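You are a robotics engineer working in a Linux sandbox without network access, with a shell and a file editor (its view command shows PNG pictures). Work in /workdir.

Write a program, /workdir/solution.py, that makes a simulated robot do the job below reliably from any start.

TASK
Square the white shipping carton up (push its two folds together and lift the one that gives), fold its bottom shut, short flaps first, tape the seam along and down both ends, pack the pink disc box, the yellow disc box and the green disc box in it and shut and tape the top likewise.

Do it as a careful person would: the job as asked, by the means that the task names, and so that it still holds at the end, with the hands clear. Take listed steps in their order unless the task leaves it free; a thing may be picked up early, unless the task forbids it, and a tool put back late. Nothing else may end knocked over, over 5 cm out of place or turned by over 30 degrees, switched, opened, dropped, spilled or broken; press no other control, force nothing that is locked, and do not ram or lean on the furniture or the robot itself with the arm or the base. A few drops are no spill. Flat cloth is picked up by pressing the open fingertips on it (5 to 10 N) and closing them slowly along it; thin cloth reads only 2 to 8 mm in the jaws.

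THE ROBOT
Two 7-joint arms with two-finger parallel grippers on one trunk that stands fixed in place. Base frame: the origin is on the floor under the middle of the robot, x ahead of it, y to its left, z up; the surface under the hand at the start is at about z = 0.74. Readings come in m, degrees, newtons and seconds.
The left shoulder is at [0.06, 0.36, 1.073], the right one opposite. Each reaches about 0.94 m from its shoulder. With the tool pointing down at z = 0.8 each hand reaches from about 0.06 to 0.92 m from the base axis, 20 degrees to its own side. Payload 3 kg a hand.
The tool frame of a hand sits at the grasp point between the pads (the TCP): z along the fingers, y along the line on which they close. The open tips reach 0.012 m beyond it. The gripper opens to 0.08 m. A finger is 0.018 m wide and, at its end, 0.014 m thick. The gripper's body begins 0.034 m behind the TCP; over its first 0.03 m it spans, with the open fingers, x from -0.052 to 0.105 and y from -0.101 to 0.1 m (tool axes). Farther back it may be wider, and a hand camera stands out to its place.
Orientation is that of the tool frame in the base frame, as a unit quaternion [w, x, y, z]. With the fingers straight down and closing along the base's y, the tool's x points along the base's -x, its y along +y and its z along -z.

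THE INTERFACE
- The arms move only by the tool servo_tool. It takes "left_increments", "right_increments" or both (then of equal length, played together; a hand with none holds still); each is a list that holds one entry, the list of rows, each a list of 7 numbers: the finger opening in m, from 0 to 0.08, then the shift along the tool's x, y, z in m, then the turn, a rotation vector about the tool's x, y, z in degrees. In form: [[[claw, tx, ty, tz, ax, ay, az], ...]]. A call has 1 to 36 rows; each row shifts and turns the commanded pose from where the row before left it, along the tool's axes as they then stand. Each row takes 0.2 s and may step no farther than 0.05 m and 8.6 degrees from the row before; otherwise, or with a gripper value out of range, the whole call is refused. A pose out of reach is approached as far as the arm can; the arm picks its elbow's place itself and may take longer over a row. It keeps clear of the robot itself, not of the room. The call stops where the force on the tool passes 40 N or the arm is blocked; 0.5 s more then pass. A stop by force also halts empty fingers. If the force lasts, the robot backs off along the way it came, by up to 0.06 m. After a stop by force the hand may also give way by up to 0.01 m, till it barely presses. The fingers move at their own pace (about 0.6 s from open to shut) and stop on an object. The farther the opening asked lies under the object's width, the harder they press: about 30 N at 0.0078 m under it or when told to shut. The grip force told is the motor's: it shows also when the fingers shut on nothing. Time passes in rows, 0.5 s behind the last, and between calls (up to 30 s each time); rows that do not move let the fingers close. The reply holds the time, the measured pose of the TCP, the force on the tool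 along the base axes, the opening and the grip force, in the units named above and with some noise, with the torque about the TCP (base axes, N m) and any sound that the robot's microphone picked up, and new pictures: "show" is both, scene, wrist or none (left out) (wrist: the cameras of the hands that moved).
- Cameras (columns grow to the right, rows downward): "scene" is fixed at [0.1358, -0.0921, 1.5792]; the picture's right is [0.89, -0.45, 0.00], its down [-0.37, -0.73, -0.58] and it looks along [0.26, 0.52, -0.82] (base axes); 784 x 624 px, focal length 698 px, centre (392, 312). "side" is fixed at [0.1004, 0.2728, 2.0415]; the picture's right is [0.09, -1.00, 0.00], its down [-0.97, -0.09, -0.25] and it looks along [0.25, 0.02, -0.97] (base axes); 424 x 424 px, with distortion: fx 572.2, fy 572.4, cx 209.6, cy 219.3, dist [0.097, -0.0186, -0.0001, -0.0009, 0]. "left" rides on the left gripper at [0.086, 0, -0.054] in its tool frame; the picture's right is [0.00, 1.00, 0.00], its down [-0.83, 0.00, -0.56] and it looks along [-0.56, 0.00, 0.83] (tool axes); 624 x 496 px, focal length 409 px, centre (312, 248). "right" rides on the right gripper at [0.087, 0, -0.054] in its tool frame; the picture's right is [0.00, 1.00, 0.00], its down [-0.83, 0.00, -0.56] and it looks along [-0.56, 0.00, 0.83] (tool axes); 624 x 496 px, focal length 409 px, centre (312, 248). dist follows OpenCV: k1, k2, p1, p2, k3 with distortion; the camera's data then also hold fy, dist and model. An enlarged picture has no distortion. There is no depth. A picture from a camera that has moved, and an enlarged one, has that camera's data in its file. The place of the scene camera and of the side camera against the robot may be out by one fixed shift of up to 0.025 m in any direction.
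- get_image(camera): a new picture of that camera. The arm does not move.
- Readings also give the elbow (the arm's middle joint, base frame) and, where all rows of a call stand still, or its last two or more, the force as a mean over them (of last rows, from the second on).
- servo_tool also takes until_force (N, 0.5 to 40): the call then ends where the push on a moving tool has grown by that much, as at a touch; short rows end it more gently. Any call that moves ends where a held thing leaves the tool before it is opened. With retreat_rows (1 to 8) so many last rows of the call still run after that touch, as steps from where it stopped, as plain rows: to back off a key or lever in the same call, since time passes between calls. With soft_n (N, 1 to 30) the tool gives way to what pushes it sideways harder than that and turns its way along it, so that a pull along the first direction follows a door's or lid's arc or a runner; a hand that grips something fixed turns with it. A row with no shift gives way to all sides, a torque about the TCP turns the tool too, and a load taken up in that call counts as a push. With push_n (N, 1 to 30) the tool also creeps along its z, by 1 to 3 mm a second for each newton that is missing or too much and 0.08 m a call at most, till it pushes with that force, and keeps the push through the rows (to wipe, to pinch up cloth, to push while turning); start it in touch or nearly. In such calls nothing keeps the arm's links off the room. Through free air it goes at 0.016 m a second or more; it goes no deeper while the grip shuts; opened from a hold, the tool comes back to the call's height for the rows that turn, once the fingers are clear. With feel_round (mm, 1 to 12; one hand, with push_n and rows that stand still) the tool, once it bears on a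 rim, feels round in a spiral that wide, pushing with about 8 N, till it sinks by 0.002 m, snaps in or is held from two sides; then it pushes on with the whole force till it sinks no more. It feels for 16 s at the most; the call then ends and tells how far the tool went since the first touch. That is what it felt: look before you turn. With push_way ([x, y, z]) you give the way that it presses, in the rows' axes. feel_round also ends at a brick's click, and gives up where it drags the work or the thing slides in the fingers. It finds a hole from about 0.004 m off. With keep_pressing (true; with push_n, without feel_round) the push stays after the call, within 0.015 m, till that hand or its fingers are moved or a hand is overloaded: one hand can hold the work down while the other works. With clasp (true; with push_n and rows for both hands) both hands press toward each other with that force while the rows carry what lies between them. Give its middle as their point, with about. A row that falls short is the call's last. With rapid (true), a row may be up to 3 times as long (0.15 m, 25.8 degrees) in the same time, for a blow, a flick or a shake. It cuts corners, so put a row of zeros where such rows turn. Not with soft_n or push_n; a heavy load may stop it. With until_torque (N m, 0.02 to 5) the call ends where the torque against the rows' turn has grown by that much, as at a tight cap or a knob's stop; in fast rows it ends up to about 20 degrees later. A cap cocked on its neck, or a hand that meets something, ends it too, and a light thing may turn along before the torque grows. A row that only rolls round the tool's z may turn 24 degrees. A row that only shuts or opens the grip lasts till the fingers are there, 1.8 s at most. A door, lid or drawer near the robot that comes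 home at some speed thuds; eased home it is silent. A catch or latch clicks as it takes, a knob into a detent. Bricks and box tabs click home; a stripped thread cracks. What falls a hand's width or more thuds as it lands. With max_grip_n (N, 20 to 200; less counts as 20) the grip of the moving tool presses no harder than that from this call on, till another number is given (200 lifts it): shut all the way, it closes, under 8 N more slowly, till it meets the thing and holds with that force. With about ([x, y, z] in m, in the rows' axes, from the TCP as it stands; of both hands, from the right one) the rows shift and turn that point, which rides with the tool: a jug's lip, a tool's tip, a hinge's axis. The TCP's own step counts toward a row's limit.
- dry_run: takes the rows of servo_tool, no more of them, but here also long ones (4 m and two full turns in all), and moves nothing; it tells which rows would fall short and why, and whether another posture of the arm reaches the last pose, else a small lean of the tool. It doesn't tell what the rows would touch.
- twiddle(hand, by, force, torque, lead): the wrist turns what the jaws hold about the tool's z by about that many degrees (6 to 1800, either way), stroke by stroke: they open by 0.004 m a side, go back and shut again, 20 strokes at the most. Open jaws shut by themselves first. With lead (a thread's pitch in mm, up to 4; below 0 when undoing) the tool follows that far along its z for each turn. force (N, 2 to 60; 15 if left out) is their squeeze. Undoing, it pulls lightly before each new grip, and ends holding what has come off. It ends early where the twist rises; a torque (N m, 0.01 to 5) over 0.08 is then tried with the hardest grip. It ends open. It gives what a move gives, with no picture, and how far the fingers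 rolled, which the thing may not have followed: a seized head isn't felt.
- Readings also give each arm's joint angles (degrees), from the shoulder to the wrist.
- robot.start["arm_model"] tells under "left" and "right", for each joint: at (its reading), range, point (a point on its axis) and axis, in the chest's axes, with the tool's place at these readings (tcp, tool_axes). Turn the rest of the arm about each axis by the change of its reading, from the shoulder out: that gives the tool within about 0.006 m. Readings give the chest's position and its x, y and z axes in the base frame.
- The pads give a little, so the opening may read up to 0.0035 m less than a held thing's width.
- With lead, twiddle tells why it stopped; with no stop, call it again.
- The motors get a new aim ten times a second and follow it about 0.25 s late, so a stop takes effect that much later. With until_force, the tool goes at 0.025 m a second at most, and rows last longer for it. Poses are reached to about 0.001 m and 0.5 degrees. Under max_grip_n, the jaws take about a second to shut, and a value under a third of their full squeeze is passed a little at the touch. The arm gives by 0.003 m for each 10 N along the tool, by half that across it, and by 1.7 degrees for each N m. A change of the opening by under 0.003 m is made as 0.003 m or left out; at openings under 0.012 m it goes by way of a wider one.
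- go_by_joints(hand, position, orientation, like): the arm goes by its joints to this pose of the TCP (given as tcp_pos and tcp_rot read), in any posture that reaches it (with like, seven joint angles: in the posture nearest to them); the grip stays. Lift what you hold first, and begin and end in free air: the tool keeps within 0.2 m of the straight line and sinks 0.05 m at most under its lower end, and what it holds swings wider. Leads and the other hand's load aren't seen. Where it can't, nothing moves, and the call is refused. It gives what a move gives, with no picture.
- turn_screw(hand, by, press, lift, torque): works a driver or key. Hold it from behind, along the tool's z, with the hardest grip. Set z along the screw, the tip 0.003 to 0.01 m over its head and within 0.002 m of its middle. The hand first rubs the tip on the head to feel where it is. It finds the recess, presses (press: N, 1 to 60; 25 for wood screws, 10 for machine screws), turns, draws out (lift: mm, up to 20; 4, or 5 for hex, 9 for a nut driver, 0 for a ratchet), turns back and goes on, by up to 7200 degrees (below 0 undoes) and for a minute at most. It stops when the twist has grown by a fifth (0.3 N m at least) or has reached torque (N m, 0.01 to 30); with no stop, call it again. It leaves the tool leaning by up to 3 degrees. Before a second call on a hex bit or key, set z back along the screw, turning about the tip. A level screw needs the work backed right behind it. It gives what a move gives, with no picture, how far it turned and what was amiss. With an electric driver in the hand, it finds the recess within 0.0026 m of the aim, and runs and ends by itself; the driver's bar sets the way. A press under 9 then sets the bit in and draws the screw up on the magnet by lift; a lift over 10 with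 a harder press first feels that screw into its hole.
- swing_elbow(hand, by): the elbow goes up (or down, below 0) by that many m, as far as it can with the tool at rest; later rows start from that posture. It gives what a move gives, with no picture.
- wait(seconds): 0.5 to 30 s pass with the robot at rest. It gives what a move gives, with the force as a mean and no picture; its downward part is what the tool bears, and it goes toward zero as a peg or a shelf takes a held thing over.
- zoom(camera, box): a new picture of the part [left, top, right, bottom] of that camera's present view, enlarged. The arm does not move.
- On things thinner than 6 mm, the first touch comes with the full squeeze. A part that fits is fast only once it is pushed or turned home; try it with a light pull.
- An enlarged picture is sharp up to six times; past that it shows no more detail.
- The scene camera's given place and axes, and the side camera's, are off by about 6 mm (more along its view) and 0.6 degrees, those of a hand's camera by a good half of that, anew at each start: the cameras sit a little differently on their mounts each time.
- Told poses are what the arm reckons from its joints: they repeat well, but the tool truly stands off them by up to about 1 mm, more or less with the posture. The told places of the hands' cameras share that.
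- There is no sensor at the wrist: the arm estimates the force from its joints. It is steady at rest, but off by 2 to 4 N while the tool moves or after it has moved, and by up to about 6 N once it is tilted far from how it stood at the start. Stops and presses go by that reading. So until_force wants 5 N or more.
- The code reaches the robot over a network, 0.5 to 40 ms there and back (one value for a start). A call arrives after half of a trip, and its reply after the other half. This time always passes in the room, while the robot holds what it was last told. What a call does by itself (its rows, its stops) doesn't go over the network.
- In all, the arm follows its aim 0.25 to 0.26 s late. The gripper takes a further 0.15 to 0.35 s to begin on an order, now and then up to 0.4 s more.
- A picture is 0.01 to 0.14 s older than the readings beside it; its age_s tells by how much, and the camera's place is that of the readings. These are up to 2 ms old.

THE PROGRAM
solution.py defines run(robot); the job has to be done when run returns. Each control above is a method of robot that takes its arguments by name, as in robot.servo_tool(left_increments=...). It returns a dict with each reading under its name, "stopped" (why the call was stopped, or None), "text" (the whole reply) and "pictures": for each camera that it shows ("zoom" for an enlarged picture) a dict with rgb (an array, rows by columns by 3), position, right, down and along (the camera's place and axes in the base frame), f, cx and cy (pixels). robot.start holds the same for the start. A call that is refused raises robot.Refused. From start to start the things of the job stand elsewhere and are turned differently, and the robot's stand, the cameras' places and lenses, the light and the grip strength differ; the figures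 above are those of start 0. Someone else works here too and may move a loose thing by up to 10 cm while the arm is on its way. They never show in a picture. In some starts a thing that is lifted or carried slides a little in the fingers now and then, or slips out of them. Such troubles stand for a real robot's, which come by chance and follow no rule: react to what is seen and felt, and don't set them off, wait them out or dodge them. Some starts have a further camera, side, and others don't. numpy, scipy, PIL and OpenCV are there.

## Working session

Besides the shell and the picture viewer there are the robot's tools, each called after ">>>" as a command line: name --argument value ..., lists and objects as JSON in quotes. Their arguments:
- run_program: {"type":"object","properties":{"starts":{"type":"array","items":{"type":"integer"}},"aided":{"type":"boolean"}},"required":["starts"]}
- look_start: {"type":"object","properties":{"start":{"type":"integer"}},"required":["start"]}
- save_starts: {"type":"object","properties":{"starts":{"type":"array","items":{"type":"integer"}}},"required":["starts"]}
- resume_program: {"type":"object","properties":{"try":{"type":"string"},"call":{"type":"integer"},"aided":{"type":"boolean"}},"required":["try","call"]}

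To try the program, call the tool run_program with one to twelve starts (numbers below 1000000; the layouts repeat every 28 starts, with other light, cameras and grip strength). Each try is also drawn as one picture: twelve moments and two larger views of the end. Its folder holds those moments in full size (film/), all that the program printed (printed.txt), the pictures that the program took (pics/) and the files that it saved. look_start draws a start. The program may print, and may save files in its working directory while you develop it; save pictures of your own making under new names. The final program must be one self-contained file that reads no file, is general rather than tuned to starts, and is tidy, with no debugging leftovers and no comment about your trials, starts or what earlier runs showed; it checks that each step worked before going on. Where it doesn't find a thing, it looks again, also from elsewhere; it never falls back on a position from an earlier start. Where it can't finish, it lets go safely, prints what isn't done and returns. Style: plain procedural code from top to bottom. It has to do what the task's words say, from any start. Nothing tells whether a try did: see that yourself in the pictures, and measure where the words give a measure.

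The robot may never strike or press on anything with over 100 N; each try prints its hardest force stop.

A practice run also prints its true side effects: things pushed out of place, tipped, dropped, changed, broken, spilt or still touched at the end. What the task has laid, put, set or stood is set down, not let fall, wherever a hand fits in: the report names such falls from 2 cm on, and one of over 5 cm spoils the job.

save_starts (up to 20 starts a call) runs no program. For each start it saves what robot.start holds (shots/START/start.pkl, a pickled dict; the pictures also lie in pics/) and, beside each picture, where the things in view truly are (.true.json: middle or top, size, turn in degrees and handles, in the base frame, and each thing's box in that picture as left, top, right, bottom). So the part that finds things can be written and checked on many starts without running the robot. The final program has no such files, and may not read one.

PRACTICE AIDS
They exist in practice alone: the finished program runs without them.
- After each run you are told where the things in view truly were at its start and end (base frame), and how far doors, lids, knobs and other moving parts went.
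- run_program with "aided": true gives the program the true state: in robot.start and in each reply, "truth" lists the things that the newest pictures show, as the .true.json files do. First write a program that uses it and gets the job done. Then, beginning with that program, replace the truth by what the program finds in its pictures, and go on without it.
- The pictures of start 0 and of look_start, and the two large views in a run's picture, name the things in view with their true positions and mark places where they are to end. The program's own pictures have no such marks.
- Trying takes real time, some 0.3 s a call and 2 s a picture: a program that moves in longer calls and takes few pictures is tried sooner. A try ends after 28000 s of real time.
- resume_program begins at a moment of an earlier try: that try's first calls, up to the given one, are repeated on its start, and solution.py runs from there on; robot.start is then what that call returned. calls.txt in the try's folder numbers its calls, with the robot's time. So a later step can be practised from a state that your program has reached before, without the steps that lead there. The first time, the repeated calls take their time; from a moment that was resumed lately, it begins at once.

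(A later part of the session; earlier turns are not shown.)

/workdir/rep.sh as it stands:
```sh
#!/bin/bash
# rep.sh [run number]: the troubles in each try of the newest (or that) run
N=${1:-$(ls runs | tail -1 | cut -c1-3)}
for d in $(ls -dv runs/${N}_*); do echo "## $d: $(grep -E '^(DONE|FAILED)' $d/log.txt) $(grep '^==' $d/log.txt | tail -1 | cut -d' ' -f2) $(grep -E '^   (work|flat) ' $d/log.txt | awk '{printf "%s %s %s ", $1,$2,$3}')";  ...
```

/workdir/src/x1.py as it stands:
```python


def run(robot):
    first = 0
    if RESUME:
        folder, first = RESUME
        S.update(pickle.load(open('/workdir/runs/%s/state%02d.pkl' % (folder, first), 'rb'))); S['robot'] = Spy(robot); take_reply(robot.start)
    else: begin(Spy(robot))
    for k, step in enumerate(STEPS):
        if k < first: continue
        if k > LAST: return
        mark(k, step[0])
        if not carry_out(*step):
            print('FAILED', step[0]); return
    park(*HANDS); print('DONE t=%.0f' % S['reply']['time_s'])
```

>>> run_program --starts '[0,1,2,3,9,10,17,19]' --aided true

```text
start 0: the program ran to its end; ended at 173 s after 88 calls; force stops 0; side effects: none; picture: runs/066_start0/film.png
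truly, at the start (base frame, m): white shipping carton middle [0.442, 0.258, 0.741], turned -80.0 degrees; disc box middle [0.413, 0.495, 0.778], turned -157.0 degrees; white shipping carton inside top [0.398, 0.251, 0.813], turned -80.0 degrees; disc box middle [0.524, 0.452, 0.778], turned 118.0 degrees; disc box middle [0.592, 0.554, 0.778], turned 82.0 degrees; white shipping carton back wall middle [0.466, 0.12, 0.75], turned to 178.0 degrees (shut 90.0, open 0.0); white shipping carton back top flap middle [0.55, 0.135, 0.75], turned to 0.0 degrees (shut 90.0, open 0.0); red tape gun middle [0.47, -0.081, 0.769], turned -4.0 degrees; white shipping carton back bottom flap middle [0.382, 0.106, 0.75], turned to 0.0 degrees (shut 90.0, open 0.0); leaflet middle [0.724, 0.256, 0.873], turned -87.0 degrees; white shipping carton front top flap middle [0.526, 0.273, 0.741], turned to 0.0 degrees (shut 90.0, open 0.0); white shipping carton left wall middle [0.437, 0.288, 0.747], turned to 2.0 degrees (shut 90.0, open 0.0); white shipping carton left top flap middle [0.517, 0.302, 0.747], turned to 0.0 degrees (shut 90.0, open 0.0); white shipping carton front bottom flap middle [0.358, 0.244, 0.741], turned to 0.0 degrees (shut 90.0, open 0.0); white shipping carton left bottom flap middle [0.356, 0.274, 0.747], turned to 0.0 degrees (shut 90.0, open 0.0)
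truly, at the end (base frame, m): white shipping carton middle [0.405, 0.318, 0.838], turned -70.0 degrees; disc box middle [0.413, 0.495, 0.778], turned -157.0 degrees; white shipping carton inside top [0.386, 0.238, 0.859], turned -70.0 degrees; disc box middle [0.524, 0.452, 0.778], turned 118.0 degrees; disc box middle [0.592, 0.554, 0.778], turned 82.0 degrees; white shipping carton left bottom flap middle [0.342, 0.25, 0.936], turned to 0.0 degrees (shut 90.0, open 0.0); white shipping carton left wall middle [0.419, 0.278, 0.936], turned to 72.8 degrees (shut 90.0, open 0.0); white shipping carton left top flap middle [0.496, 0.306, 0.936], turned to 0.0 degrees (shut 90.0, open 0.0); white shipping carton front bottom flap middle [0.324, 0.289, 0.838], turned to 0.1 degrees (shut 90.0, open 0.0); white shipping carton back bottom flap middle [0.373, 0.154, 0.839], turned to 0.0 degrees (shut 90.0, open 0.0); white shipping carton back wall middle [0.453, 0.183, 0.839], turned to 107.2 degrees (shut 90.0, open 0.0); white shipping carton front top flap middle [0.485, 0.347, 0.838], turned to 0.1 degrees (shut 90.0, open 0.0)
truly, parts that move: white shipping carton back wall turns from 90 (shut) to 0 (open) degrees: 178 at the start, 48.5 to 178 on the way, 107.2 at the end; white shipping carton back top flap turns from 90 (shut) to 0 (open) degrees: 0 at the start, 0 to 0 on the way, 0 at the end; white shipping carton back bottom flap turns from 90 (shut) to 0 (open) degrees: 0 at the start, 0 to 0 on the way, 0 at the end; white shipping carton front top flap turns from 90 (shut) to 0 (open) degrees: 0 at the start, 0 to 0.1 on the way, 0.1 at the end; white shipping carton left wall turns from 90 (shut) to 0 (open) degrees: 2 at the start, 2 to 131.5 on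 the way, 72.8 at the end; white shipping carton left top flap turns from 90 (shut) to 0 (open) degrees: 0 at the start, 0 to 0 on the way, 0 at the end; white shipping carton front bottom flap turns from 90 (shut) to 0 (open) degrees: 0 at the start, 0 to 0.1 on the way, 0.1 at the end; white shipping carton left bottom flap turns from 90 (shut) to 0 (open) degrees: 0 at the start, 0 to 0 on the way, 0 at the end

start 1: the program ran to its end; ended at 973 s after 396 calls; force stops 0; side effects: none; picture: runs/066_start1/film.png
truly, at the start (base frame, m): white shipping carton middle [0.634, 0.234, 0.741], turned -99.0 degrees; disc box middle [0.47, 0.375, 0.778], turned 111.0 degrees; white shipping carton inside top [0.59, 0.241, 0.813], turned -99.0 degrees; disc box middle [0.609, 0.514, 0.778], turned -98.0 degrees; disc box middle [0.548, 0.405, 0.778], turned 112.0 degrees; white shipping carton back bottom flap middle [0.528, 0.109, 0.75], turned to 0.0 degrees (shut 90.0, open 0.0); white shipping carton right bottom flap middle [0.527, 0.078, 0.744], turned to -0.0 degrees (shut 90.0, open 0.0); white shipping carton back wall middle [0.613, 0.096, 0.75], turned to 178.0 degrees (shut 90.0, open 0.0); white shipping carton back top flap middle [0.697, 0.083, 0.75], turned to 0.0 degrees (shut 90.0, open 0.0); white shipping carton front bottom flap middle [0.549, 0.247, 0.741], turned to 0.0 degrees (shut 90.0, open 0.0); white shipping carton left bottom flap middle [0.557, 0.276, 0.747], turned to 0.0 degrees (shut 90.0, open 0.0); white shipping carton left wall middle [0.638, 0.264, 0.747], turned to 2.0 degrees (shut 90.0, open 0.0); white shipping carton front top flap middle [0.718, 0.221, 0.741], turned to 0.0 degrees (shut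 90.0, open 0.0); white shipping carton left top flap middle [0.719, 0.252, 0.747], turned to 0.0 degrees (shut 90.0, open 0.0); red tape gun middle [0.688, -0.159, 0.769], turned -5.0 degrees
truly, at the end (base frame, m): white shipping carton middle [0.544, 0.126, 0.791], turned 7.0 degrees; disc box middle [0.594, 0.091, 0.784], turned -172.0 degrees; white shipping carton inside top [0.553, 0.055, 0.747], turned 7.0 degrees; disc box middle [0.598, 0.034, 0.784], turned -173.0 degrees; disc box middle [0.504, 0.05, 0.784], turned 7.0 degrees; white shipping carton back top flap middle [0.558, 0.019, 0.841], turned to 90.2 degrees (shut 90.0, open 0.0); white shipping carton left top flap middle [0.487, 0.047, 0.838], turned to 90.0 degrees (shut 90.0, open 0.0); white shipping carton front top flap middle [0.548, 0.091, 0.841], turned to 90.3 degrees (shut 90.0, open 0.0); white shipping carton back wall middle [0.562, -0.016, 0.791], turned to 90.2 degrees (shut 90.0, open 0.0); white shipping carton right top flap middle [0.619, 0.063, 0.838], turned to 90.0 degrees (shut 90.0, open 0.0)
truly, parts that move: white shipping carton back bottom flap turns from 90 (shut) to 0 (open) degrees: 0 at the start, -1.7 to 90.3 on the way, 90 at the end; white shipping carton right bottom flap turns from 90 (shut) to 0 (open) degrees: -0 at the start, -0 to 107.6 on the way, 89.7 at the end; white shipping carton back wall turns from 90 (shut) to 0 (open) degrees: 178 at the start, 48.7 to 178 on the way, 90.2 at the end; white shipping carton back top flap turns from 90 (shut) to 0 (open) degrees: 0 at the start, -107.6 to 90.4 on the way, 90.2 at the end; white shipping carton front bottom flap turns from 90 (shut) to 0 (open) degrees: 0 at the start, -1.5 to 90.3 on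 the way, 90 at the end; white shipping carton left bottom flap turns from 90 (shut) to 0 (open) degrees: 0 at the start, 0 to 106.8 on the way, 89.7 at the end; white shipping carton left wall turns from 90 (shut) to 0 (open) degrees: 2 at the start, 2 to 131.3 on the way, 89.8 at the end; white shipping carton front top flap turns from 90 (shut) to 0 (open) degrees: 0 at the start, -108.6 to 90.3 on the way, 90.3 at the end

start 2: the program ran to its end; ended at 463 s after 177 calls; force stops 0; side effects: tape gun is still touched; picture: runs/066_start2/film.png
truly, at the start (base frame, m): white shipping carton middle [0.553, 0.167, 0.741], turned -88.0 degrees; disc box middle [0.604, 0.334, 0.778], turned 118.0 degrees; white shipping carton inside top [0.508, 0.165, 0.813], turned -88.0 degrees; disc box middle [0.476, 0.361, 0.778], turned 31.0 degrees; disc box middle [0.737, 0.425, 0.778], turned 119.0 degrees; white shipping carton back wall middle [0.558, 0.027, 0.75], turned to 178.0 degrees (shut 90.0, open 0.0); white shipping carton right wall middle [0.559, -0.003, 0.744], turned to 2.0 degrees (shut 90.0, open 0.0); white shipping carton right top flap middle [0.641, 0.0, 0.744], turned to -0.0 degrees (shut 90.0, open 0.0); white shipping carton back top flap middle [0.643, 0.03, 0.75], turned to 0.0 degrees (shut 90.0, open 0.0); red tape gun middle [0.659, -0.159, 0.769], turned 31.0 degrees; white shipping carton right bottom flap middle [0.477, -0.006, 0.744], turned to -0.0 degrees (shut 90.0, open 0.0); white shipping carton back bottom flap middle [0.473, 0.024, 0.75], turned to 0.0 degrees (shut 90.0, open 0.0); white shipping carton front top flap middle [0.638, 0.17, 0.741], turned to 0.0 degrees (shut 90.0, open 0.0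); white shipping carton left bottom flap middle [0.47, 0.194, 0.747], turned to 0.0 degrees (shut 90.0, open 0.0); white shipping carton left wall middle [0.552, 0.197, 0.747], turned to 2.0 degrees (shut 90.0, open 0.0); white shipping carton front bottom flap middle [0.468, 0.164, 0.741], turned to 0.0 degrees (shut 90.0, open 0.0)
truly, at the end (base frame, m): white shipping carton middle [0.527, 0.209, 0.86], turned -174.0 degrees; disc box middle [0.621, 0.434, 0.778], turned 133.0 degrees; white shipping carton inside top [0.535, 0.138, 0.905], turned -174.0 degrees; disc box middle [0.476, 0.361, 0.778], turned 31.0 degrees; disc box middle [0.737, 0.425, 0.778], turned 119.0 degrees; red tape gun middle [0.448, -0.084, 1.114], turned 1.0 degrees; white shipping carton front bottom flap middle [0.531, 0.174, 0.91], turned to 90.3 degrees (shut 90.0, open 0.0); white shipping carton left bottom flap middle [0.601, 0.145, 0.907], turned to 90.0 degrees (shut 90.0, open 0.0); white shipping carton back bottom flap middle [0.539, 0.102, 0.91], turned to 90.1 degrees (shut 90.0, open 0.0); white shipping carton right bottom flap middle [0.47, 0.131, 0.907], turned to 90.0 degrees (shut 90.0, open 0.0); white shipping carton left wall middle [0.636, 0.149, 0.86], turned to 89.8 degrees (shut 90.0, open 0.0); white shipping carton back wall middle [0.543, 0.067, 0.86], turned to 90.2 degrees (shut 90.0, open 0.0); white shipping carton right wall middle [0.434, 0.127, 0.86], turned to 89.8 degrees (shut 90.0, open 0.0); white shipping carton front top flap middle [0.528, 0.208, 0.775], turned to 1.7 degrees (shut 90.0, open 0.0); white shipping carton left top flap middle [0.636, 0.149, 0.778], turned to 0.0 degrees (shut 90.0, open 0.0); white shipping carton right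 top flap middle [0.435, 0.127, 0.778], turned to 0.8 degrees (shut 90.0, open 0.0)
truly, parts that move: white shipping carton back wall turns from 90 (shut) to 0 (open) degrees: 178 at the start, 48.7 to 178 on the way, 90.2 at the end; white shipping carton right wall turns from 90 (shut) to 0 (open) degrees: 2 at the start, 2 to 131.3 on the way, 89.8 at the end; white shipping carton right top flap turns from 90 (shut) to 0 (open) degrees: -0 at the start, -0 to 0.9 on the way, 0.8 at the end; white shipping carton back top flap turns from 90 (shut) to 0 (open) degrees: 0 at the start, -0.2 to 2.3 on the way, 0.7 at the end; white shipping carton right bottom flap turns from 90 (shut) to 0 (open) degrees: -0 at the start, -0 to 107 on the way, 90 at the end; white shipping carton back bottom flap turns from 90 (shut) to 0 (open) degrees: 0 at the start, -1.8 to 90.3 on the way, 90.1 at the end; white shipping carton front top flap turns from 90 (shut) to 0 (open) degrees: 0 at the start, 0 to 1.9 on the way, 1.7 at the end; white shipping carton left bottom flap turns from 90 (shut) to 0 (open) degrees: 0 at the start, 0 to 106.9 on the way, 90 at the end

start 3: the program ran to its end; ended at 191 s after 102 calls; force stops 0; side effects: none; picture: runs/066_start3/film.png
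truly, at the start (base frame, m): white shipping carton middle [0.543, 0.175, 0.741], turned -128.0 degrees; disc box middle [0.402, 0.461, 0.778], turned 150.0 degrees; white shipping carton inside top [0.508, 0.202, 0.813], turned -128.0 degrees; disc box middle [0.524, 0.417, 0.778], turned -158.0 degrees; disc box middle [0.633, 0.428, 0.778], turned 103.0 degrees; white shipping carton back wall middle [0.458, 0.064, 0.75], turned to 178.0 degrees (shut 90.0, open 0.0); white shipping carton back top flap middle [0.526, 0.012, 0.75], turned to 0.0 degrees (shut 90.0, open 0.0); white shipping carton right top flap middle [0.505, -0.01, 0.744], turned to -0.0 degrees (shut 90.0, open 0.0); white shipping carton back bottom flap middle [0.39, 0.116, 0.75], turned to 0.0 degrees (shut 90.0, open 0.0); white shipping carton right bottom flap middle [0.374, 0.09, 0.744], turned to -0.0 degrees (shut 90.0, open 0.0); white shipping carton front top flap middle [0.611, 0.123, 0.741], turned to 0.0 degrees (shut 90.0, open 0.0); white shipping carton left wall middle [0.561, 0.199, 0.747], turned to 2.0 degrees (shut 90.0, open 0.0); white shipping carton left top flap middle [0.627, 0.149, 0.747], turned to 0.0 degrees (shut 90.0, open 0.0); white shipping carton front bottom flap middle [0.475, 0.227, 0.741], turned to 0.0 degrees (shut 90.0, open 0.0); white shipping carton left bottom flap middle [0.496, 0.249, 0.747], turned to 0.0 degrees (shut 90.0, open 0.0); red tape gun middle [0.52, -0.198, 0.769], turned 3.0 degrees
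truly, at the end (base frame, m): white shipping carton middle [0.445, 0.239, 0.838], turned -92.0 degrees; disc box middle [0.402, 0.461, 0.778], turned 150.0 degrees; disc box middle [0.524, 0.417, 0.778], turned -158.0 degrees; disc box middle [0.633, 0.428, 0.778], turned 103.0 degrees; white shipping carton left bottom flap middle [0.362, 0.2, 0.936], turned to 0.0 degrees (shut 90.0, open 0.0); white shipping carton left wall middle [0.443, 0.197, 0.936], turned to 72.8 degrees (shut 90.0, open 0.0); white shipping carton left top flap middle [0.525, 0.194, 0.936], turned to 0.0 degrees (shut 90.0, open 0.0); white shipping carton front bottom flap middle [0.36, 0.242, 0.838], turned to 0.1 degrees (shut 90.0, open 0.0); white shipping carton back bottom flap middle [0.354, 0.099, 0.839], turned to 0.1 degrees (shut 90.0, open 0.0); white shipping carton back wall middle [0.44, 0.096, 0.839], turned to 107.2 degrees (shut 90.0, open 0.0); white shipping carton front top flap middle [0.53, 0.235, 0.838], turned to 0.1 degrees (shut 90.0, open 0.0); white shipping carton back top flap middle [0.525, 0.093, 0.839], turned to 0.0 degrees (shut 90.0, open 0.0)
truly, parts that move: white shipping carton back wall turns from 90 (shut) to 0 (open) degrees: 178 at the start, 48.6 to 178 on the way, 107.2 at the end; white shipping carton back top flap turns from 90 (shut) to 0 (open) degrees: 0 at the start, 0 to 0 on the way, 0 at the end; white shipping carton right top flap turns from 90 (shut) to 0 (open) degrees: -0 at the start, -0 to -0 on the way, -0 at the end; white shipping carton back bottom flap turns from 90 (shut) to 0 (open) degrees: 0 at the start, 0 to 0.1 on the way, 0.1 at the end; white shipping carton right bottom flap turns from 90 (shut) to 0 (open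) degrees: -0 at the start, -0 to -0 on the way, 0 at the end; white shipping carton front top flap turns from 90 (shut) to 0 (open) degrees: 0 at the start, 0 to 0.1 on the way, 0.1 at the end; white shipping carton left wall turns from 90 (shut) to 0 (open) degrees: 2 at the start, 2 to 131.4 on the way, 72.8 at the end; white shipping carton left top flap turns from 90 (shut) to 0 (open) degrees: 0 at the start, 0 to 0 on the way, 0 at the end

start 9: the program ran to its end; ended at 598 s after 246 calls; force stops 0; side effects: none; picture: runs/066_start9/film.png
truly, at the start (base frame, m): disc box middle [0.486, 0.357, 0.778], turned 166.0 degrees; white shipping carton inside top [0.646, 0.228, 0.813], turned -149.0 degrees; disc box middle [0.608, 0.516, 0.778], turned -154.0 degrees; disc box middle [0.692, 0.419, 0.778], turned 119.0 degrees; white shipping carton right wall middle [0.524, 0.101, 0.744], turned to 2.0 degrees (shut 90.0, open 0.0); white shipping carton right bottom flap middle [0.481, 0.171, 0.744], turned to -0.0 degrees (shut 90.0, open 0.0); white shipping carton back wall middle [0.549, 0.117, 0.75], turned to 178.0 degrees (shut 90.0, open 0.0); white shipping carton right top flap middle [0.566, 0.031, 0.744], turned to -0.0 degrees (shut 90.0, open 0.0); white shipping carton back bottom flap middle [0.505, 0.19, 0.75], turned to 0.0 degrees (shut 90.0, open 0.0); white shipping carton back top flap middle [0.594, 0.044, 0.75], turned to 0.0 degrees (shut 90.0, open 0.0); white shipping carton front bottom flap middle [0.624, 0.263, 0.741], turned to 0.0 degrees (shut 90.0, open 0.0); red tape gun middle [0.611, -0.092, 0.769], turned 2.0 degrees; white shipping carton left bottom flap middle [0.652, 0.275, 0.747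], turned to 0.0 degrees (shut 90.0, open 0.0); white shipping carton front top flap middle [0.713, 0.117, 0.741], turned to 0.0 degrees (shut 90.0, open 0.0); white shipping carton left wall middle [0.694, 0.205, 0.747], turned to 2.0 degrees (shut 90.0, open 0.0)
truly, at the end (base frame, m): white shipping carton middle [0.545, 0.153, 0.86], turned -175.0 degrees; disc box middle [0.447, 0.357, 0.778], turned 166.0 degrees; white shipping carton inside top [0.551, 0.081, 0.905], turned -175.0 degrees; disc box middle [0.608, 0.516, 0.778], turned -154.0 degrees; disc box middle [0.692, 0.419, 0.778], turned 119.0 degrees; white shipping carton front bottom flap middle [0.547, 0.125, 0.932], turned to 52.3 degrees (shut 90.0, open 0.0); white shipping carton right bottom flap middle [0.485, 0.076, 0.909], turned to 87.1 degrees (shut 90.0, open 0.0); white shipping carton back bottom flap middle [0.554, 0.038, 0.932], turned to 52.2 degrees (shut 90.0, open 0.0); white shipping carton left bottom flap middle [0.617, 0.087, 0.909], turned to 87.1 degrees (shut 90.0, open 0.0); white shipping carton right wall middle [0.449, 0.073, 0.86], turned to 89.9 degrees (shut 90.0, open 0.0); white shipping carton left wall middle [0.652, 0.089, 0.86], turned to 89.9 degrees (shut 90.0, open 0.0); white shipping carton back wall middle [0.557, 0.01, 0.86], turned to 90.1 degrees (shut 90.0, open 0.0)
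truly, parts that move: white shipping carton right wall turns from 90 (shut) to 0 (open) degrees: 2 at the start, 2 to 131.2 on the way, 89.9 at the end; white shipping carton right bottom flap turns from 90 (shut) to 0 (open) degrees: -0 at the start, -0 to 106.6 on the way, 87.1 at the end; white shipping carton back wall turns from 90 (shut) to 0 (open) degrees: 178 at the start, 48.8 to 178 on the way, 90.1 at the end; white shipping carton right top flap turns from 90 (shut) to 0 (open) degrees: -0 at the start, -0 to 1.2 on the way, 1 at the end; white shipping carton back bottom flap turns from 90 (shut) to 0 (open) degrees: 0 at the start, -1.5 to 90.3 on the way, 52.2 at the end; white shipping carton back top flap turns from 90 (shut) to 0 (open) degrees: 0 at the start, 0 to 2 on the way, 0.9 at the end; white shipping carton front bottom flap turns from 90 (shut) to 0 (open) degrees: 0 at the start, -1.5 to 90.3 on the way, 52.3 at the end; white shipping carton left bottom flap turns from 90 (shut) to 0 (open) degrees: 0 at the start, 0 to 107 on the way, 87.1 at the end

start 10: the program ran to its end; ended at 1209 s after 529 calls; force stops 0; side effects: none; picture: runs/066_start10/film.png
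truly, at the start (base frame, m): white shipping carton middle [0.729, 0.163, 0.741], turned -108.0 degrees; disc box middle [0.528, 0.449, 0.778], turned -24.0 degrees; white shipping carton inside top [0.686, 0.176, 0.813], turned -108.0 degrees; disc box middle [0.52, 0.247, 0.778], turned -56.0 degrees; disc box middle [0.635, 0.448, 0.778], turned -62.0 degrees; white shipping carton right bottom flap middle [0.599, 0.026, 0.744], turned to -0.0 degrees (shut 90.0, open 0.0); white shipping carton back bottom flap middle [0.605, 0.055, 0.75], turned to 0.0 degrees (shut 90.0, open 0.0); red tape gun middle [0.616, -0.162, 0.769], turned 17.0 degrees; white shipping carton left bottom flap middle [0.659, 0.216, 0.747], turned to 0.0 degrees (shut 90.0, open 0.0); white shipping carton right wall middle [0.677, 0.001, 0.744], turned to 2.0 degrees (shut 90.0, open 0.0); white shipping carton back wall middle [0.686, 0.03, 0.75], turned to 178.0 degrees (shut 90.0, open 0.0); white shipping carton front bottom flap middle [0.647, 0.189, 0.741], turned to 0.0 degrees (shut 90.0, open 0.0)
truly, at the end (base frame, m): white shipping carton middle [0.532, 0.086, 0.791], turned 2.0 degrees; disc box middle [0.579, 0.043, 0.784], turned 1.0 degrees; white shipping carton inside top [0.534, 0.015, 0.747], turned 2.0 degrees; disc box middle [0.49, 0.011, 0.784], turned 1.0 degrees; white shipping carton left top flap middle [0.468, 0.012, 0.838], turned to 90.0 degrees (shut 90.0, open 0.0); white shipping carton back top flap middle [0.535, -0.022, 0.841], turned to 90.1 degrees (shut 90.0, open 0.0); white shipping carton front top flap middle [0.533, 0.05, 0.841], turned to 90.3 degrees (shut 90.0, open 0.0); white shipping carton back wall middle [0.536, -0.057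, 0.791], turned to 90.1 degrees (shut 90.0, open 0.0); white shipping carton right top flap middle [0.6, 0.016, 0.838], turned to 90.0 degrees (shut 90.0, open 0.0); white shipping carton left wall middle [0.432, 0.011, 0.791], turned to 89.9 degrees (shut 90.0, open 0.0)
truly, parts that move: white shipping carton right bottom flap turns from 90 (shut) to 0 (open) degrees: -0 at the start, -0 to 107.4 on the way, 89.7 at the end; white shipping carton back bottom flap turns from 90 (shut) to 0 (open) degrees: 0 at the start, -1.5 to 90.3 on the way, 90 at the end; white shipping carton left bottom flap turns from 90 (shut) to 0 (open) degrees: 0 at the start, 0 to 108 on the way, 89.7 at the end; white shipping carton right wall turns from 90 (shut) to 0 (open) degrees: 2 at the start, 2 to 131 on the way, 89.9 at the end; white shipping carton back wall turns from 90 (shut) to 0 (open) degrees: 178 at the start, 49 to 178 on the way, 90.1 at the end; white shipping carton front bottom flap turns from 90 (shut) to 0 (open) degrees: 0 at the start, -1.5 to 90.3 on the way, 90 at the end; white shipping carton left wall turns from 90 (shut) to 0 (open) degrees: 2 at the start, 2 to 131 on the way, 89.9 at the end; white shipping carton left top flap turns from 90 (shut) to 0 (open) degrees: 0 at the start, 0 to 100.9 on the way, 90 at the end

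start 17: the program ran to its end; ended at 1120 s after 480 calls; force stops 0; side effects: none; picture: runs/066_start17/film.png
truly, at the start (base frame, m): white shipping carton middle [0.548, 0.256, 0.741], turned -78.0 degrees; disc box middle [0.474, 0.536, 0.778], turned 153.0 degrees; white shipping carton inside top [0.505, 0.246, 0.813], turned -78.0 degrees; disc box middle [0.683, 0.506, 0.778], turned 26.0 degrees; disc box middle [0.577, 0.438, 0.778], turned 83.0 degrees; white shipping carton back bottom flap middle [0.494, 0.101, 0.75], turned to 0.0 degrees (shut 90.0, open 0.0); white shipping carton right bottom flap middle [0.503, 0.072, 0.744], turned to -0.0 degrees (shut 90.0, open 0.0); white shipping carton back wall middle [0.577, 0.119, 0.75], turned to 178.0 degrees (shut 90.0, open 0.0); white shipping carton right wall middle [0.583, 0.089, 0.744], turned to 2.0 degrees (shut 90.0, open 0.0); white shipping carton front bottom flap middle [0.465, 0.238, 0.741], turned to 0.0 degrees (shut 90.0, open 0.0); white shipping carton left bottom flap middle [0.462, 0.268, 0.747], turned to 0.0 degrees (shut 90.0, open 0.0); white shipping carton back top flap middle [0.661, 0.136, 0.75], turned to 0.0 degrees (shut 90.0, open 0.0); white shipping carton right top flap middle [0.664, 0.106, 0.744], turned to -0.0 degrees (shut 90.0, open 0.0); white shipping carton left wall middle [0.542, 0.285, 0.747], turned to 2.0 degrees (shut 90.0, open 0.0); red tape gun middle [0.573, -0.141, 0.769], turned -6.0 degrees; white shipping carton front top flap middle [0.632, 0.273, 0.741], turned to 0.0 degrees (shut 90.0, open 0.0)
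truly, at the end (base frame, m): white shipping carton middle [0.494, 0.121, 0.791], turned 3.0 degrees; disc box middle [0.546, 0.077, 0.784], turned 3.0 degrees; white shipping carton inside top [0.498, 0.05, 0.747], turned 3.0 degrees; disc box middle [0.543, 0.026, 0.784], turned -176.0 degrees; disc box middle [0.456, 0.045, 0.784], turned 3.0 degrees; white shipping carton back top flap middle [0.5, 0.014, 0.841], turned to 90.1 degrees (shut 90.0, open 0.0); white shipping carton left top flap middle [0.432, 0.046, 0.838], turned to 90.0 degrees (shut 90.0, open 0.0); white shipping carton front top flap middle [0.496, 0.086, 0.841], turned to 90.3 degrees (shut 90.0, open 0.0); white shipping carton right top flap middle [0.564, 0.053, 0.838], turned to 90.0 degrees (shut 90.0, open 0.0); white shipping carton back wall middle [0.502, -0.022, 0.791], turned to 90.2 degrees (shut 90.0, open 0.0)
truly, parts that move: white shipping carton back bottom flap turns from 90 (shut) to 0 (open) degrees: 0 at the start, -1.5 to 90.3 on the way, 90 at the end; white shipping carton right bottom flap turns from 90 (shut) to 0 (open) degrees: -0 at the start, -0 to 106.3 on the way, 89.7 at the end; white shipping carton back wall turns from 90 (shut) to 0 (open) degrees: 178 at the start, 48.6 to 178 on the way, 90.2 at the end; white shipping carton right wall turns from 90 (shut) to 0 (open) degrees: 2 at the start, 2 to 131.4 on the way, 89.8 at the end; white shipping carton front bottom flap turns from 90 (shut) to 0 (open) degrees: 0 at the start, -1.5 to 90.3 on the way, 90 at the end; white shipping carton left bottom flap turns from 90 (shut) to 0 (open) degrees: 0 at the start, 0 to 110.6 on the way, 89.7 at the end; white shipping carton back top flap turns from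 90 (shut) to 0 (open) degrees: 0 at the start, -105.4 to 90.3 on the way, 90.1 at the end; white shipping carton right top flap turns from 90 (shut) to 0 (open) degrees: -0 at the start, -0 to 101.8 on the way, 90 at the end

start 19: the program ran to its end; ended at 245 s after 109 calls; force stops 0; side effects: none; picture: runs/066_start19/film.png
truly, at the start (base frame, m): white shipping carton middle [0.67, 0.271, 0.741], turned -88.0 degrees; disc box middle [0.423, 0.41, 0.778], turned -77.0 degrees; white shipping carton inside top [0.625, 0.27, 0.813], turned -88.0 degrees; disc box middle [0.602, 0.495, 0.778], turned -4.0 degrees; disc box middle [0.714, 0.44, 0.778], turned -45.0 degrees; white shipping carton back bottom flap middle [0.588, 0.129, 0.75], turned to 0.0 degrees (shut 90.0, open 0.0); white shipping carton right bottom flap middle [0.593, 0.099, 0.744], turned to -0.0 degrees (shut 90.0, open 0.0); red tape gun middle [0.611, -0.105, 0.769], turned 31.0 degrees; white shipping carton left bottom flap middle [0.587, 0.299, 0.747], turned to 0.0 degrees (shut 90.0, open 0.0); white shipping carton back wall middle [0.674, 0.131, 0.75], turned to 178.0 degrees (shut 90.0, open 0.0); white shipping carton right wall middle [0.675, 0.101, 0.744], turned to 2.0 degrees (shut 90.0, open 0.0); white shipping carton front bottom flap middle [0.585, 0.269, 0.741], turned to 0.0 degrees (shut 90.0, open 0.0)
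truly, at the end (base frame, m): white shipping carton middle [0.646, 0.297, 0.741], turned -127.0 degrees; disc box middle [0.423, 0.41, 0.778], turned -77.0 degrees; white shipping carton inside top [0.61, 0.324, 0.813], turned -127.0 degrees; disc box middle [0.602, 0.495, 0.778], turned -4.0 degrees; disc box middle [0.714, 0.44, 0.778], turned -45.0 degrees; red tape gun middle [0.611, -0.105, 0.769], turned 31.0 degrees; folded baby t-shirt middle [0.589, -0.371, 0.79], turned -90.0 degrees; folded baby t-shirt middle [0.589, -0.376, 0.77], turned -89.0 degrees; folded baby t-shirt middle [0.59, -0.369, 0.75], turned -91.0 degrees; white shipping carton right top flap middle [0.617, 0.122, 0.782], turned to 0.8 degrees (shut 90.0, open 0.0); white shipping carton back top flap middle [0.646, 0.154, 0.825], turned to 0.0 degrees (shut 90.0, open 0.0)
truly, parts that move: white shipping carton back bottom flap turns from 90 (shut) to 0 (open) degrees: 0 at the start, 0 to 0.1 on the way, 0.1 at the end; white shipping carton right bottom flap turns from 90 (shut) to 0 (open) degrees: -0 at the start, -0 to 1 on the way, 0.9 at the end; white shipping carton left bottom flap turns from 90 (shut) to 0 (open) degrees: 0 at the start, 0 to 0.1 on the way, 0.1 at the end; white shipping carton back wall turns from 90 (shut) to 0 (open) degrees: 178 at the start, 106.3 to 178 on the way, 144.9 at the end; white shipping carton right wall turns from 90 (shut) to 0 (open) degrees: 2 at the start, 2 to 73.7 on the way, 35.1 at the end; white shipping carton front bottom flap turns from 90 (shut) to 0 (open) degrees: 0 at the start, 0 to 0.1 on the way, 0 at the end; white shipping carton left wall turns from 90 (shut) to 0 (open) degrees: 2 at the start, 2 to 73.7 on the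 way, 35.1 at the end; white shipping carton back top flap turns from 90 (shut) to 0 (open) degrees: 0 at the start, 0 to 0 on the way, 0 at the end
```

```bash
cd /workdir; ./rep.sh
```

```text
## runs/066_start0: FAILED stand it bottom up 3 work 422,74,12 1.5+5.5 flat 443,203,20 4.9+2.3 
SNAG stand it bottom up: the left arm has no posture for the next move.
[snag] t=148.3 | L p=272,214,1211 e=0,0,0 F=1,0,-1 q=32,-58,1,145,2,89,-11 | R p=342,-115,1212 e=0,0,1 F=2,0,-3 q=16,-38,17,133,13,81,-38
SNAG not done stand it bottom up
[snag] t=156.6 | L p=272,214,1210 e=0,0,0 F=-1,0,0 q=32,-58,1,145,2,89,-11 | R p=342,-115,1211 e=0,0,0 F=2,1,-1 q=17,-38,17,133,13,81,-38
[snag] t=164.8 | L p=272,214,1210 e=0,0,0 F=-1,0,0 q=31,-58,2,145,2,89,-10 | R p=341,-115,1210 e=-1,0,0 F=-1,2,0 q=17,-38,17,132,13,81,-37
## runs/066_start1: DONE t=973 15 work 550,60,6 0.6+0.9 flat 523,93,-5 0.8+1.6 
## runs/066_start2: FAILED tape the bottom 6 work 551,135,0 0.3+1.0 flat 569,132,-20 2.6+1.6 
   shift pink 603,332,118 623,432,133 askew 0
     !! t=453.9 right hand : row 3 (row 3: joint 5, 6 at its end (1 is at the shoulder); short by 0.
     !! t=454.6 right hand : row 1 (row 1: joint 5, 6 at its end (1 is at the shoulder); short by 0.
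     !! t=455.3 right hand : row 1 (row 1: joint 5, 6 at its end (1 is at the shoulder); short by 0.
SNAG tape the bottom: the right hand does not reach its place.
[snag] t=455.3 | L p=557,193,982 e=0,1,-1 F=0,-2,0 q=31,1,-22,135,58,48,-116 | R p=413,-86,1129 e=0,0,0 F=-2,-4,-4 g=21.8 q=-62,76,106,125,164,-33,-92
## runs/066_start3: FAILED stand it bottom up 3 work 468,103,12 0.3+2.7 flat 438,121,0 0.4+1.7 
SNAG stand it bottom up: the left arm has no posture for the next move.
[snag] t=165.8 | L p=318,243,1210 e=0,0,0 F=-1,1,-1 q=11,-54,8,143,8,87,-27 | R p=388,-86,1211 e=0,0,0 F=-1,0,1 q=20,-27,15,126,9,78,-35
SNAG not done stand it bottom up
[snag] t=174.4 | L p=317,243,1210 e=-1,0,0 F=-2,1,0 q=11,-54,8,143,8,87,-27 | R p=388,-86,1211 e=0,0,0 F=-2,0,0 q=20,-27,15,126,9,78,-35
[snag] t=182.6 | L p=318,242,1210 e=0,-1,0 F=-2,0,1 q=12,-53,8,143,8,87,-27 | R p=388,-86,1210 e=0,0,0 F=-1,-1,0 q=21,-27,15,126,9,78,-35
## runs/066_start9: FAILED tape the bottom 6 work 573,79,0 1.1+0.7 flat 549,154,-35 3.5+1.7 
   shift pink 486,357,-15 446,357,-15 askew 0
SNAG tape the bottom: the tape does not stick.
[snag] t=384.5 | L p=481,75,924 e=1,0,4 F=0,-3,8 q=2,7,32,135,-6,39,44 | R p=722,94,1089 e=1,0,1 F=0,0,-4 g=21.8 q=16,42,9,74,80,67,75
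SNAG not done tape the bottom
[snag] t=474.3 | L p=480,75,924 e=2,0,4 F=-1,-2,8 q=3,7,31,136,-6,38,44 | R p=722,95,1088 e=0,1,0 F=1,0,-5 g=22.2 q=18,42,7,74,82,68,75
[snag] t=563.7 | L p=478,74,924 e=2,-1,4 F=-1,-1,11 q=5,7,29,136,-6,38,44 | R p=720,94,1088 e=1,0,-1 F=-1,0,-7 g=22.2 q=22,41,1,75,85,70,75
## runs/066_start10: DONE t=1209 15 work 534,29,0 3.0+1.8 flat 495,134,0 2.7+1.6 
   shift yellow 519,247,124 599,367,169 askew 0
     !! t=371.3 stopped in row 5 (right hand): the held thing left the tool
SNAG tape the bottom: a move was stopped: stopped in row 5 (right hand): the held thing left the tool
[snag] t=371.3 | L p=442,25,926 e=0,-1,7 F=-3,-1,5 q=19,6,22,135,-4,39,48 | R p=586,-188,846 e=0,0,0 F=-1,1,0 g=0.0 q=7,20,9,134,-14,14,12
SNAG not done tape the bottom
   shift pink 528,449,156 508,429,156 askew -15
## runs/066_start17: DONE t=1120 15 work 501,59,6 0.3+2.4 flat 444,123,0 1.1+1.6 
   shift pink 474,535,332 474,475,332 askew -42
     !! t=600.0 stopped in row 5 (left hand): the held thing left the tool
SNAG pack the pink box: a move was stopped: stopped in row 5 (left hand): the held thing left the tool
[snag] t=600.0 | L p=483,467,876 e=0,0,0 F=-1,1,0 g=20.7 q=-15,3,1,150,0,28,98 | R p=333,-241,1283 e=0,-1,1 F=-1,0,-1 q=38,-51,-11,132,-3,89,-30
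SNAG not done pack the pink box
   shift yellow 684,505,206 684,465,206 askew 30
## runs/066_start19: FAILED square the carton up 2 work 519,132,0 0.0+1.5 flat 534,153,-35 1.1+1.8 
SNAG not done square the carton up
SNAG square the carton up: the arms have no postures for the next move.
[snag] t=191.3 | L p=322,413,1280 e=-1,0,-1 F=0,0,0 q=8,-55,-14,132,-3,95,-56 | R p=501,-163,1095 e=0,0,0 F=-2,1,0 q=20,-9,3,124,3,71,22
[snag] t=218.5 | L p=323,414,1283 e=0,0,1 F=-1,0,0 q=6,-54,-13,132,-2,95,-58 | R p=501,-162,1095 e=0,0,0 F=-1,0,0 q=18,-9,5,124,3,70,22
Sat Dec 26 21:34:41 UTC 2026
```

```bash
cd /workdir; ls; wc -l src/*.py; cat b.sh; ./rep.sh 066
```

```text
__pycache__
b.sh
geo.py
gv.py
kin.py
lay.py
mk.sh
mont.py
off.py
old
ortho.py
pics
rep.sh
runs
shots
show.sh
solution.py
src
start0
t1.py
t10.py
t11.py
t12.py
t2.py
t3.py
t4.py
t5.py
t6.py
t7.py
t8.py
t9.py
v
vis.py
    1 src/_r.py
  415 src/core.py
   87 src/dev.py
  115 src/find.py
  448 src/job.py
  150 src/paths.py
  208 src/room.py
  328 src/see.py
   31 src/truth.py
   15 src/x1.py
   12 src/x2.py
 1810 total
#!/bin/bash
# b.sh [folder step] [last]: builds solution.py, for a fresh or a resumed run
if [ -n "$2" ]; then echo "RESUME=('$1',$2); LAST=${3:-99}" > src/_r.py; grep "^== $2 " runs/$1/log.txt; else echo "RESUME=None; LAST=${1:-99}" > src/_r.py; fi
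./mk.sh src/see.py src/paths.py src/room.py src/find.py src/job.py src/_r.py src/x1.py
## runs/066_start0: FAILED stand it bottom up 3 work 422,74,12 1.5+5.5 flat 443,203,20 4.9+2.3 
SNAG stand it bottom up: the left arm has no posture for the next move.
[snag] t=148.3 | L p=272,214,1211 e=0,0,0 F=1,0,-1 q=32,-58,1,145,2,89,-11 | R p=342,-115,1212 e=0,0,1 F=2,0,-3 q=16,-38,17,133,13,81,-38
SNAG not done stand it bottom up
[snag] t=156.6 | L p=272,214,1210 e=0,0,0 F=-1,0,0 q=32,-58,1,145,2,89,-11 | R p=342,-115,1211 e=0,0,0 F=2,1,-1 q=17,-38,17,133,13,81,-38
[snag] t=164.8 | L p=272,214,1210 e=0,0,0 F=-1,0,0 q=31,-58,2,145,2,89,-10 | R p=341,-115,1210 e=-1,0,0 F=-1,2,0 q=17,-38,17,132,13,81,-37
## runs/066_start1: DONE t=973 15 work 550,60,6 0.6+0.9 flat 523,93,-5 0.8+1.6 
## runs/066_start2: FAILED tape the bottom 6 work 551,135,0 0.3+1.0 flat 569,132,-20 2.6+1.6 
   shift pink 603,332,118 623,432,133 askew 0
     !! t=453.9 right hand : row 3 (row 3: joint 5, 6 at its end (1 is at the shoulder); short by 0.
     !! t=454.6 right hand : row 1 (row 1: joint 5, 6 at its end (1 is at the shoulder); short by 0.
     !! t=455.3 right hand : row 1 (row 1: joint 5, 6 at its end (1 is at the shoulder); short by 0.
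SNAG tape the bottom: the right hand does not reach its place.
[snag] t=455.3 | L p=557,193,982 e=0,1,-1 F=0,-2,0 q=31,1,-22,135,58,48,-116 | R p=413,-86,1129 e=0,0,0 F=-2,-4,-4 g=21.8 q=-62,76,106,125,164,-33,-92
## runs/066_start3: FAILED stand it bottom up 3 work 468,103,12 0.3+2.7 flat 438,121,0 0.4+1.7 
SNAG stand it bottom up: the left arm has no posture for the next move.
[snag] t=165.8 | L p=318,243,1210 e=0,0,0 F=-1,1,-1 q=11,-54,8,143,8,87,-27 | R p=388,-86,1211 e=0,0,0 F=-1,0,1 q=20,-27,15,126,9,78,-35
SNAG not done stand it bottom up
[snag] t=174.4 | L p=317,243,1210 e=-1,0,0 F=-2,1,0 q=11,-54,8,143,8,87,-27 | R p=388,-86,1211 e=0,0,0 F=-2,0,0 q=20,-27,15,126,9,78,-35
[snag] t=182.6 | L p=318,242,1210 e=0,-1,0 F=-2,0,1 q=12,-53,8,143,8,87,-27 | R p=388,-86,1210 e=0,0,0 F=-1,-1,0 q=21,-27,15,126,9,78,-35
## runs/066_start9: FAILED tape the bottom 6 work 573,79,0 1.1+0.7 flat 549,154,-35 3.5+1.7 
   shift pink 486,357,-15 446,357,-15 askew 0
SNAG tape the bottom: the tape does not stick.
[snag] t=384.5 | L p=481,75,924 e=1,0,4 F=0,-3,8 q=2,7,32,135,-6,39,44 | R p=722,94,1089 e=1,0,1 F=0,0,-4 g=21.8 q=16,42,9,74,80,67,75
SNAG not done tape the bottom
[snag] t=474.3 | L p=480,75,924 e=2,0,4 F=-1,-2,8 q=3,7,31,136,-6,38,44 | R p=722,95,1088 e=0,1,0 F=1,0,-5 g=22.2 q=18,42,7,74,82,68,75
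[snag] t=563.7 | L p=478,74,924 e=2,-1,4 F=-1,-1,11 q=5,7,29,136,-6,38,44 | R p=720,94,1088 e=1,0,-1 F=-1,0,-7 g=22.2 q=22,41,1,75,85,70,75
## runs/066_start10: DONE t=1209 15 work 534,29,0 3.0+1.8 flat 495,134,0 2.7+1.6 
   shift yellow 519,247,124 599,367,169 askew 0
     !! t=371.3 stopped in row 5 (right hand): the held thing left the tool
SNAG tape the bottom: a move was stopped: stopped in row 5 (right hand): the held thing left the tool
[snag] t=371.3 | L p=442,25,926 e=0,-1,7 F=-3,-1,5 q=19,6,22,135,-4,39,48 | R p=586,-188,846 e=0,0,0 F=-1,1,0 g=0.0 q=7,20,9,134,-14,14,12
SNAG not done tape the bottom
   shift pink 528,449,156 508,429,156 askew -15
## runs/066_start17: DONE t=1120 15 work 501,59,6 0.3+2.4 flat 444,123,0 1.1+1.6 
   shift pink 474,535,332 474,475,332 askew -42
     !! t=600.0 stopped in row 5 (left hand): the held thing left the tool
SNAG pack the pink box: a move was stopped: stopped in row 5 (left hand): the held thing left the tool
[snag] t=600.0 | L p=483,467,876 e=0,0,0 F=-1,1,0 g=20.7 q=-15,3,1,150,0,28,98 | R p=333,-241,1283 e=0,-1,1 F=-1,0,-1 q=38,-51,-11,132,-3,89,-30
SNAG not done pack the pink box
   shift yellow 684,505,206 684,465,206 askew 30
## runs/066_start19: FAILED square the carton up 2 work 519,132,0 0.0+1.5 flat 534,153,-35 1.1+1.8 
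SNAG not done square the carton up
SNAG square the carton up: the arms have no postures for the next move.
[snag] t=191.3 | L p=322,413,1280 e=-1,0,-1 F=0,0,0 q=8,-55,-14,132,-3,95,-56 | R p=501,-163,1095 e=0,0,0 F=-2,1,0 q=20,-9,3,124,3,71,22
[snag] t=218.5 | L p=323,414,1283 e=0,0,1 F=-1,0,0 q=6,-54,-13,132,-2,95,-58 | R p=501,-162,1095 e=0,0,0 F=-1,0,0 q=18,-9,5,124,3,70,22
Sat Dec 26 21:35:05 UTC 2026
```

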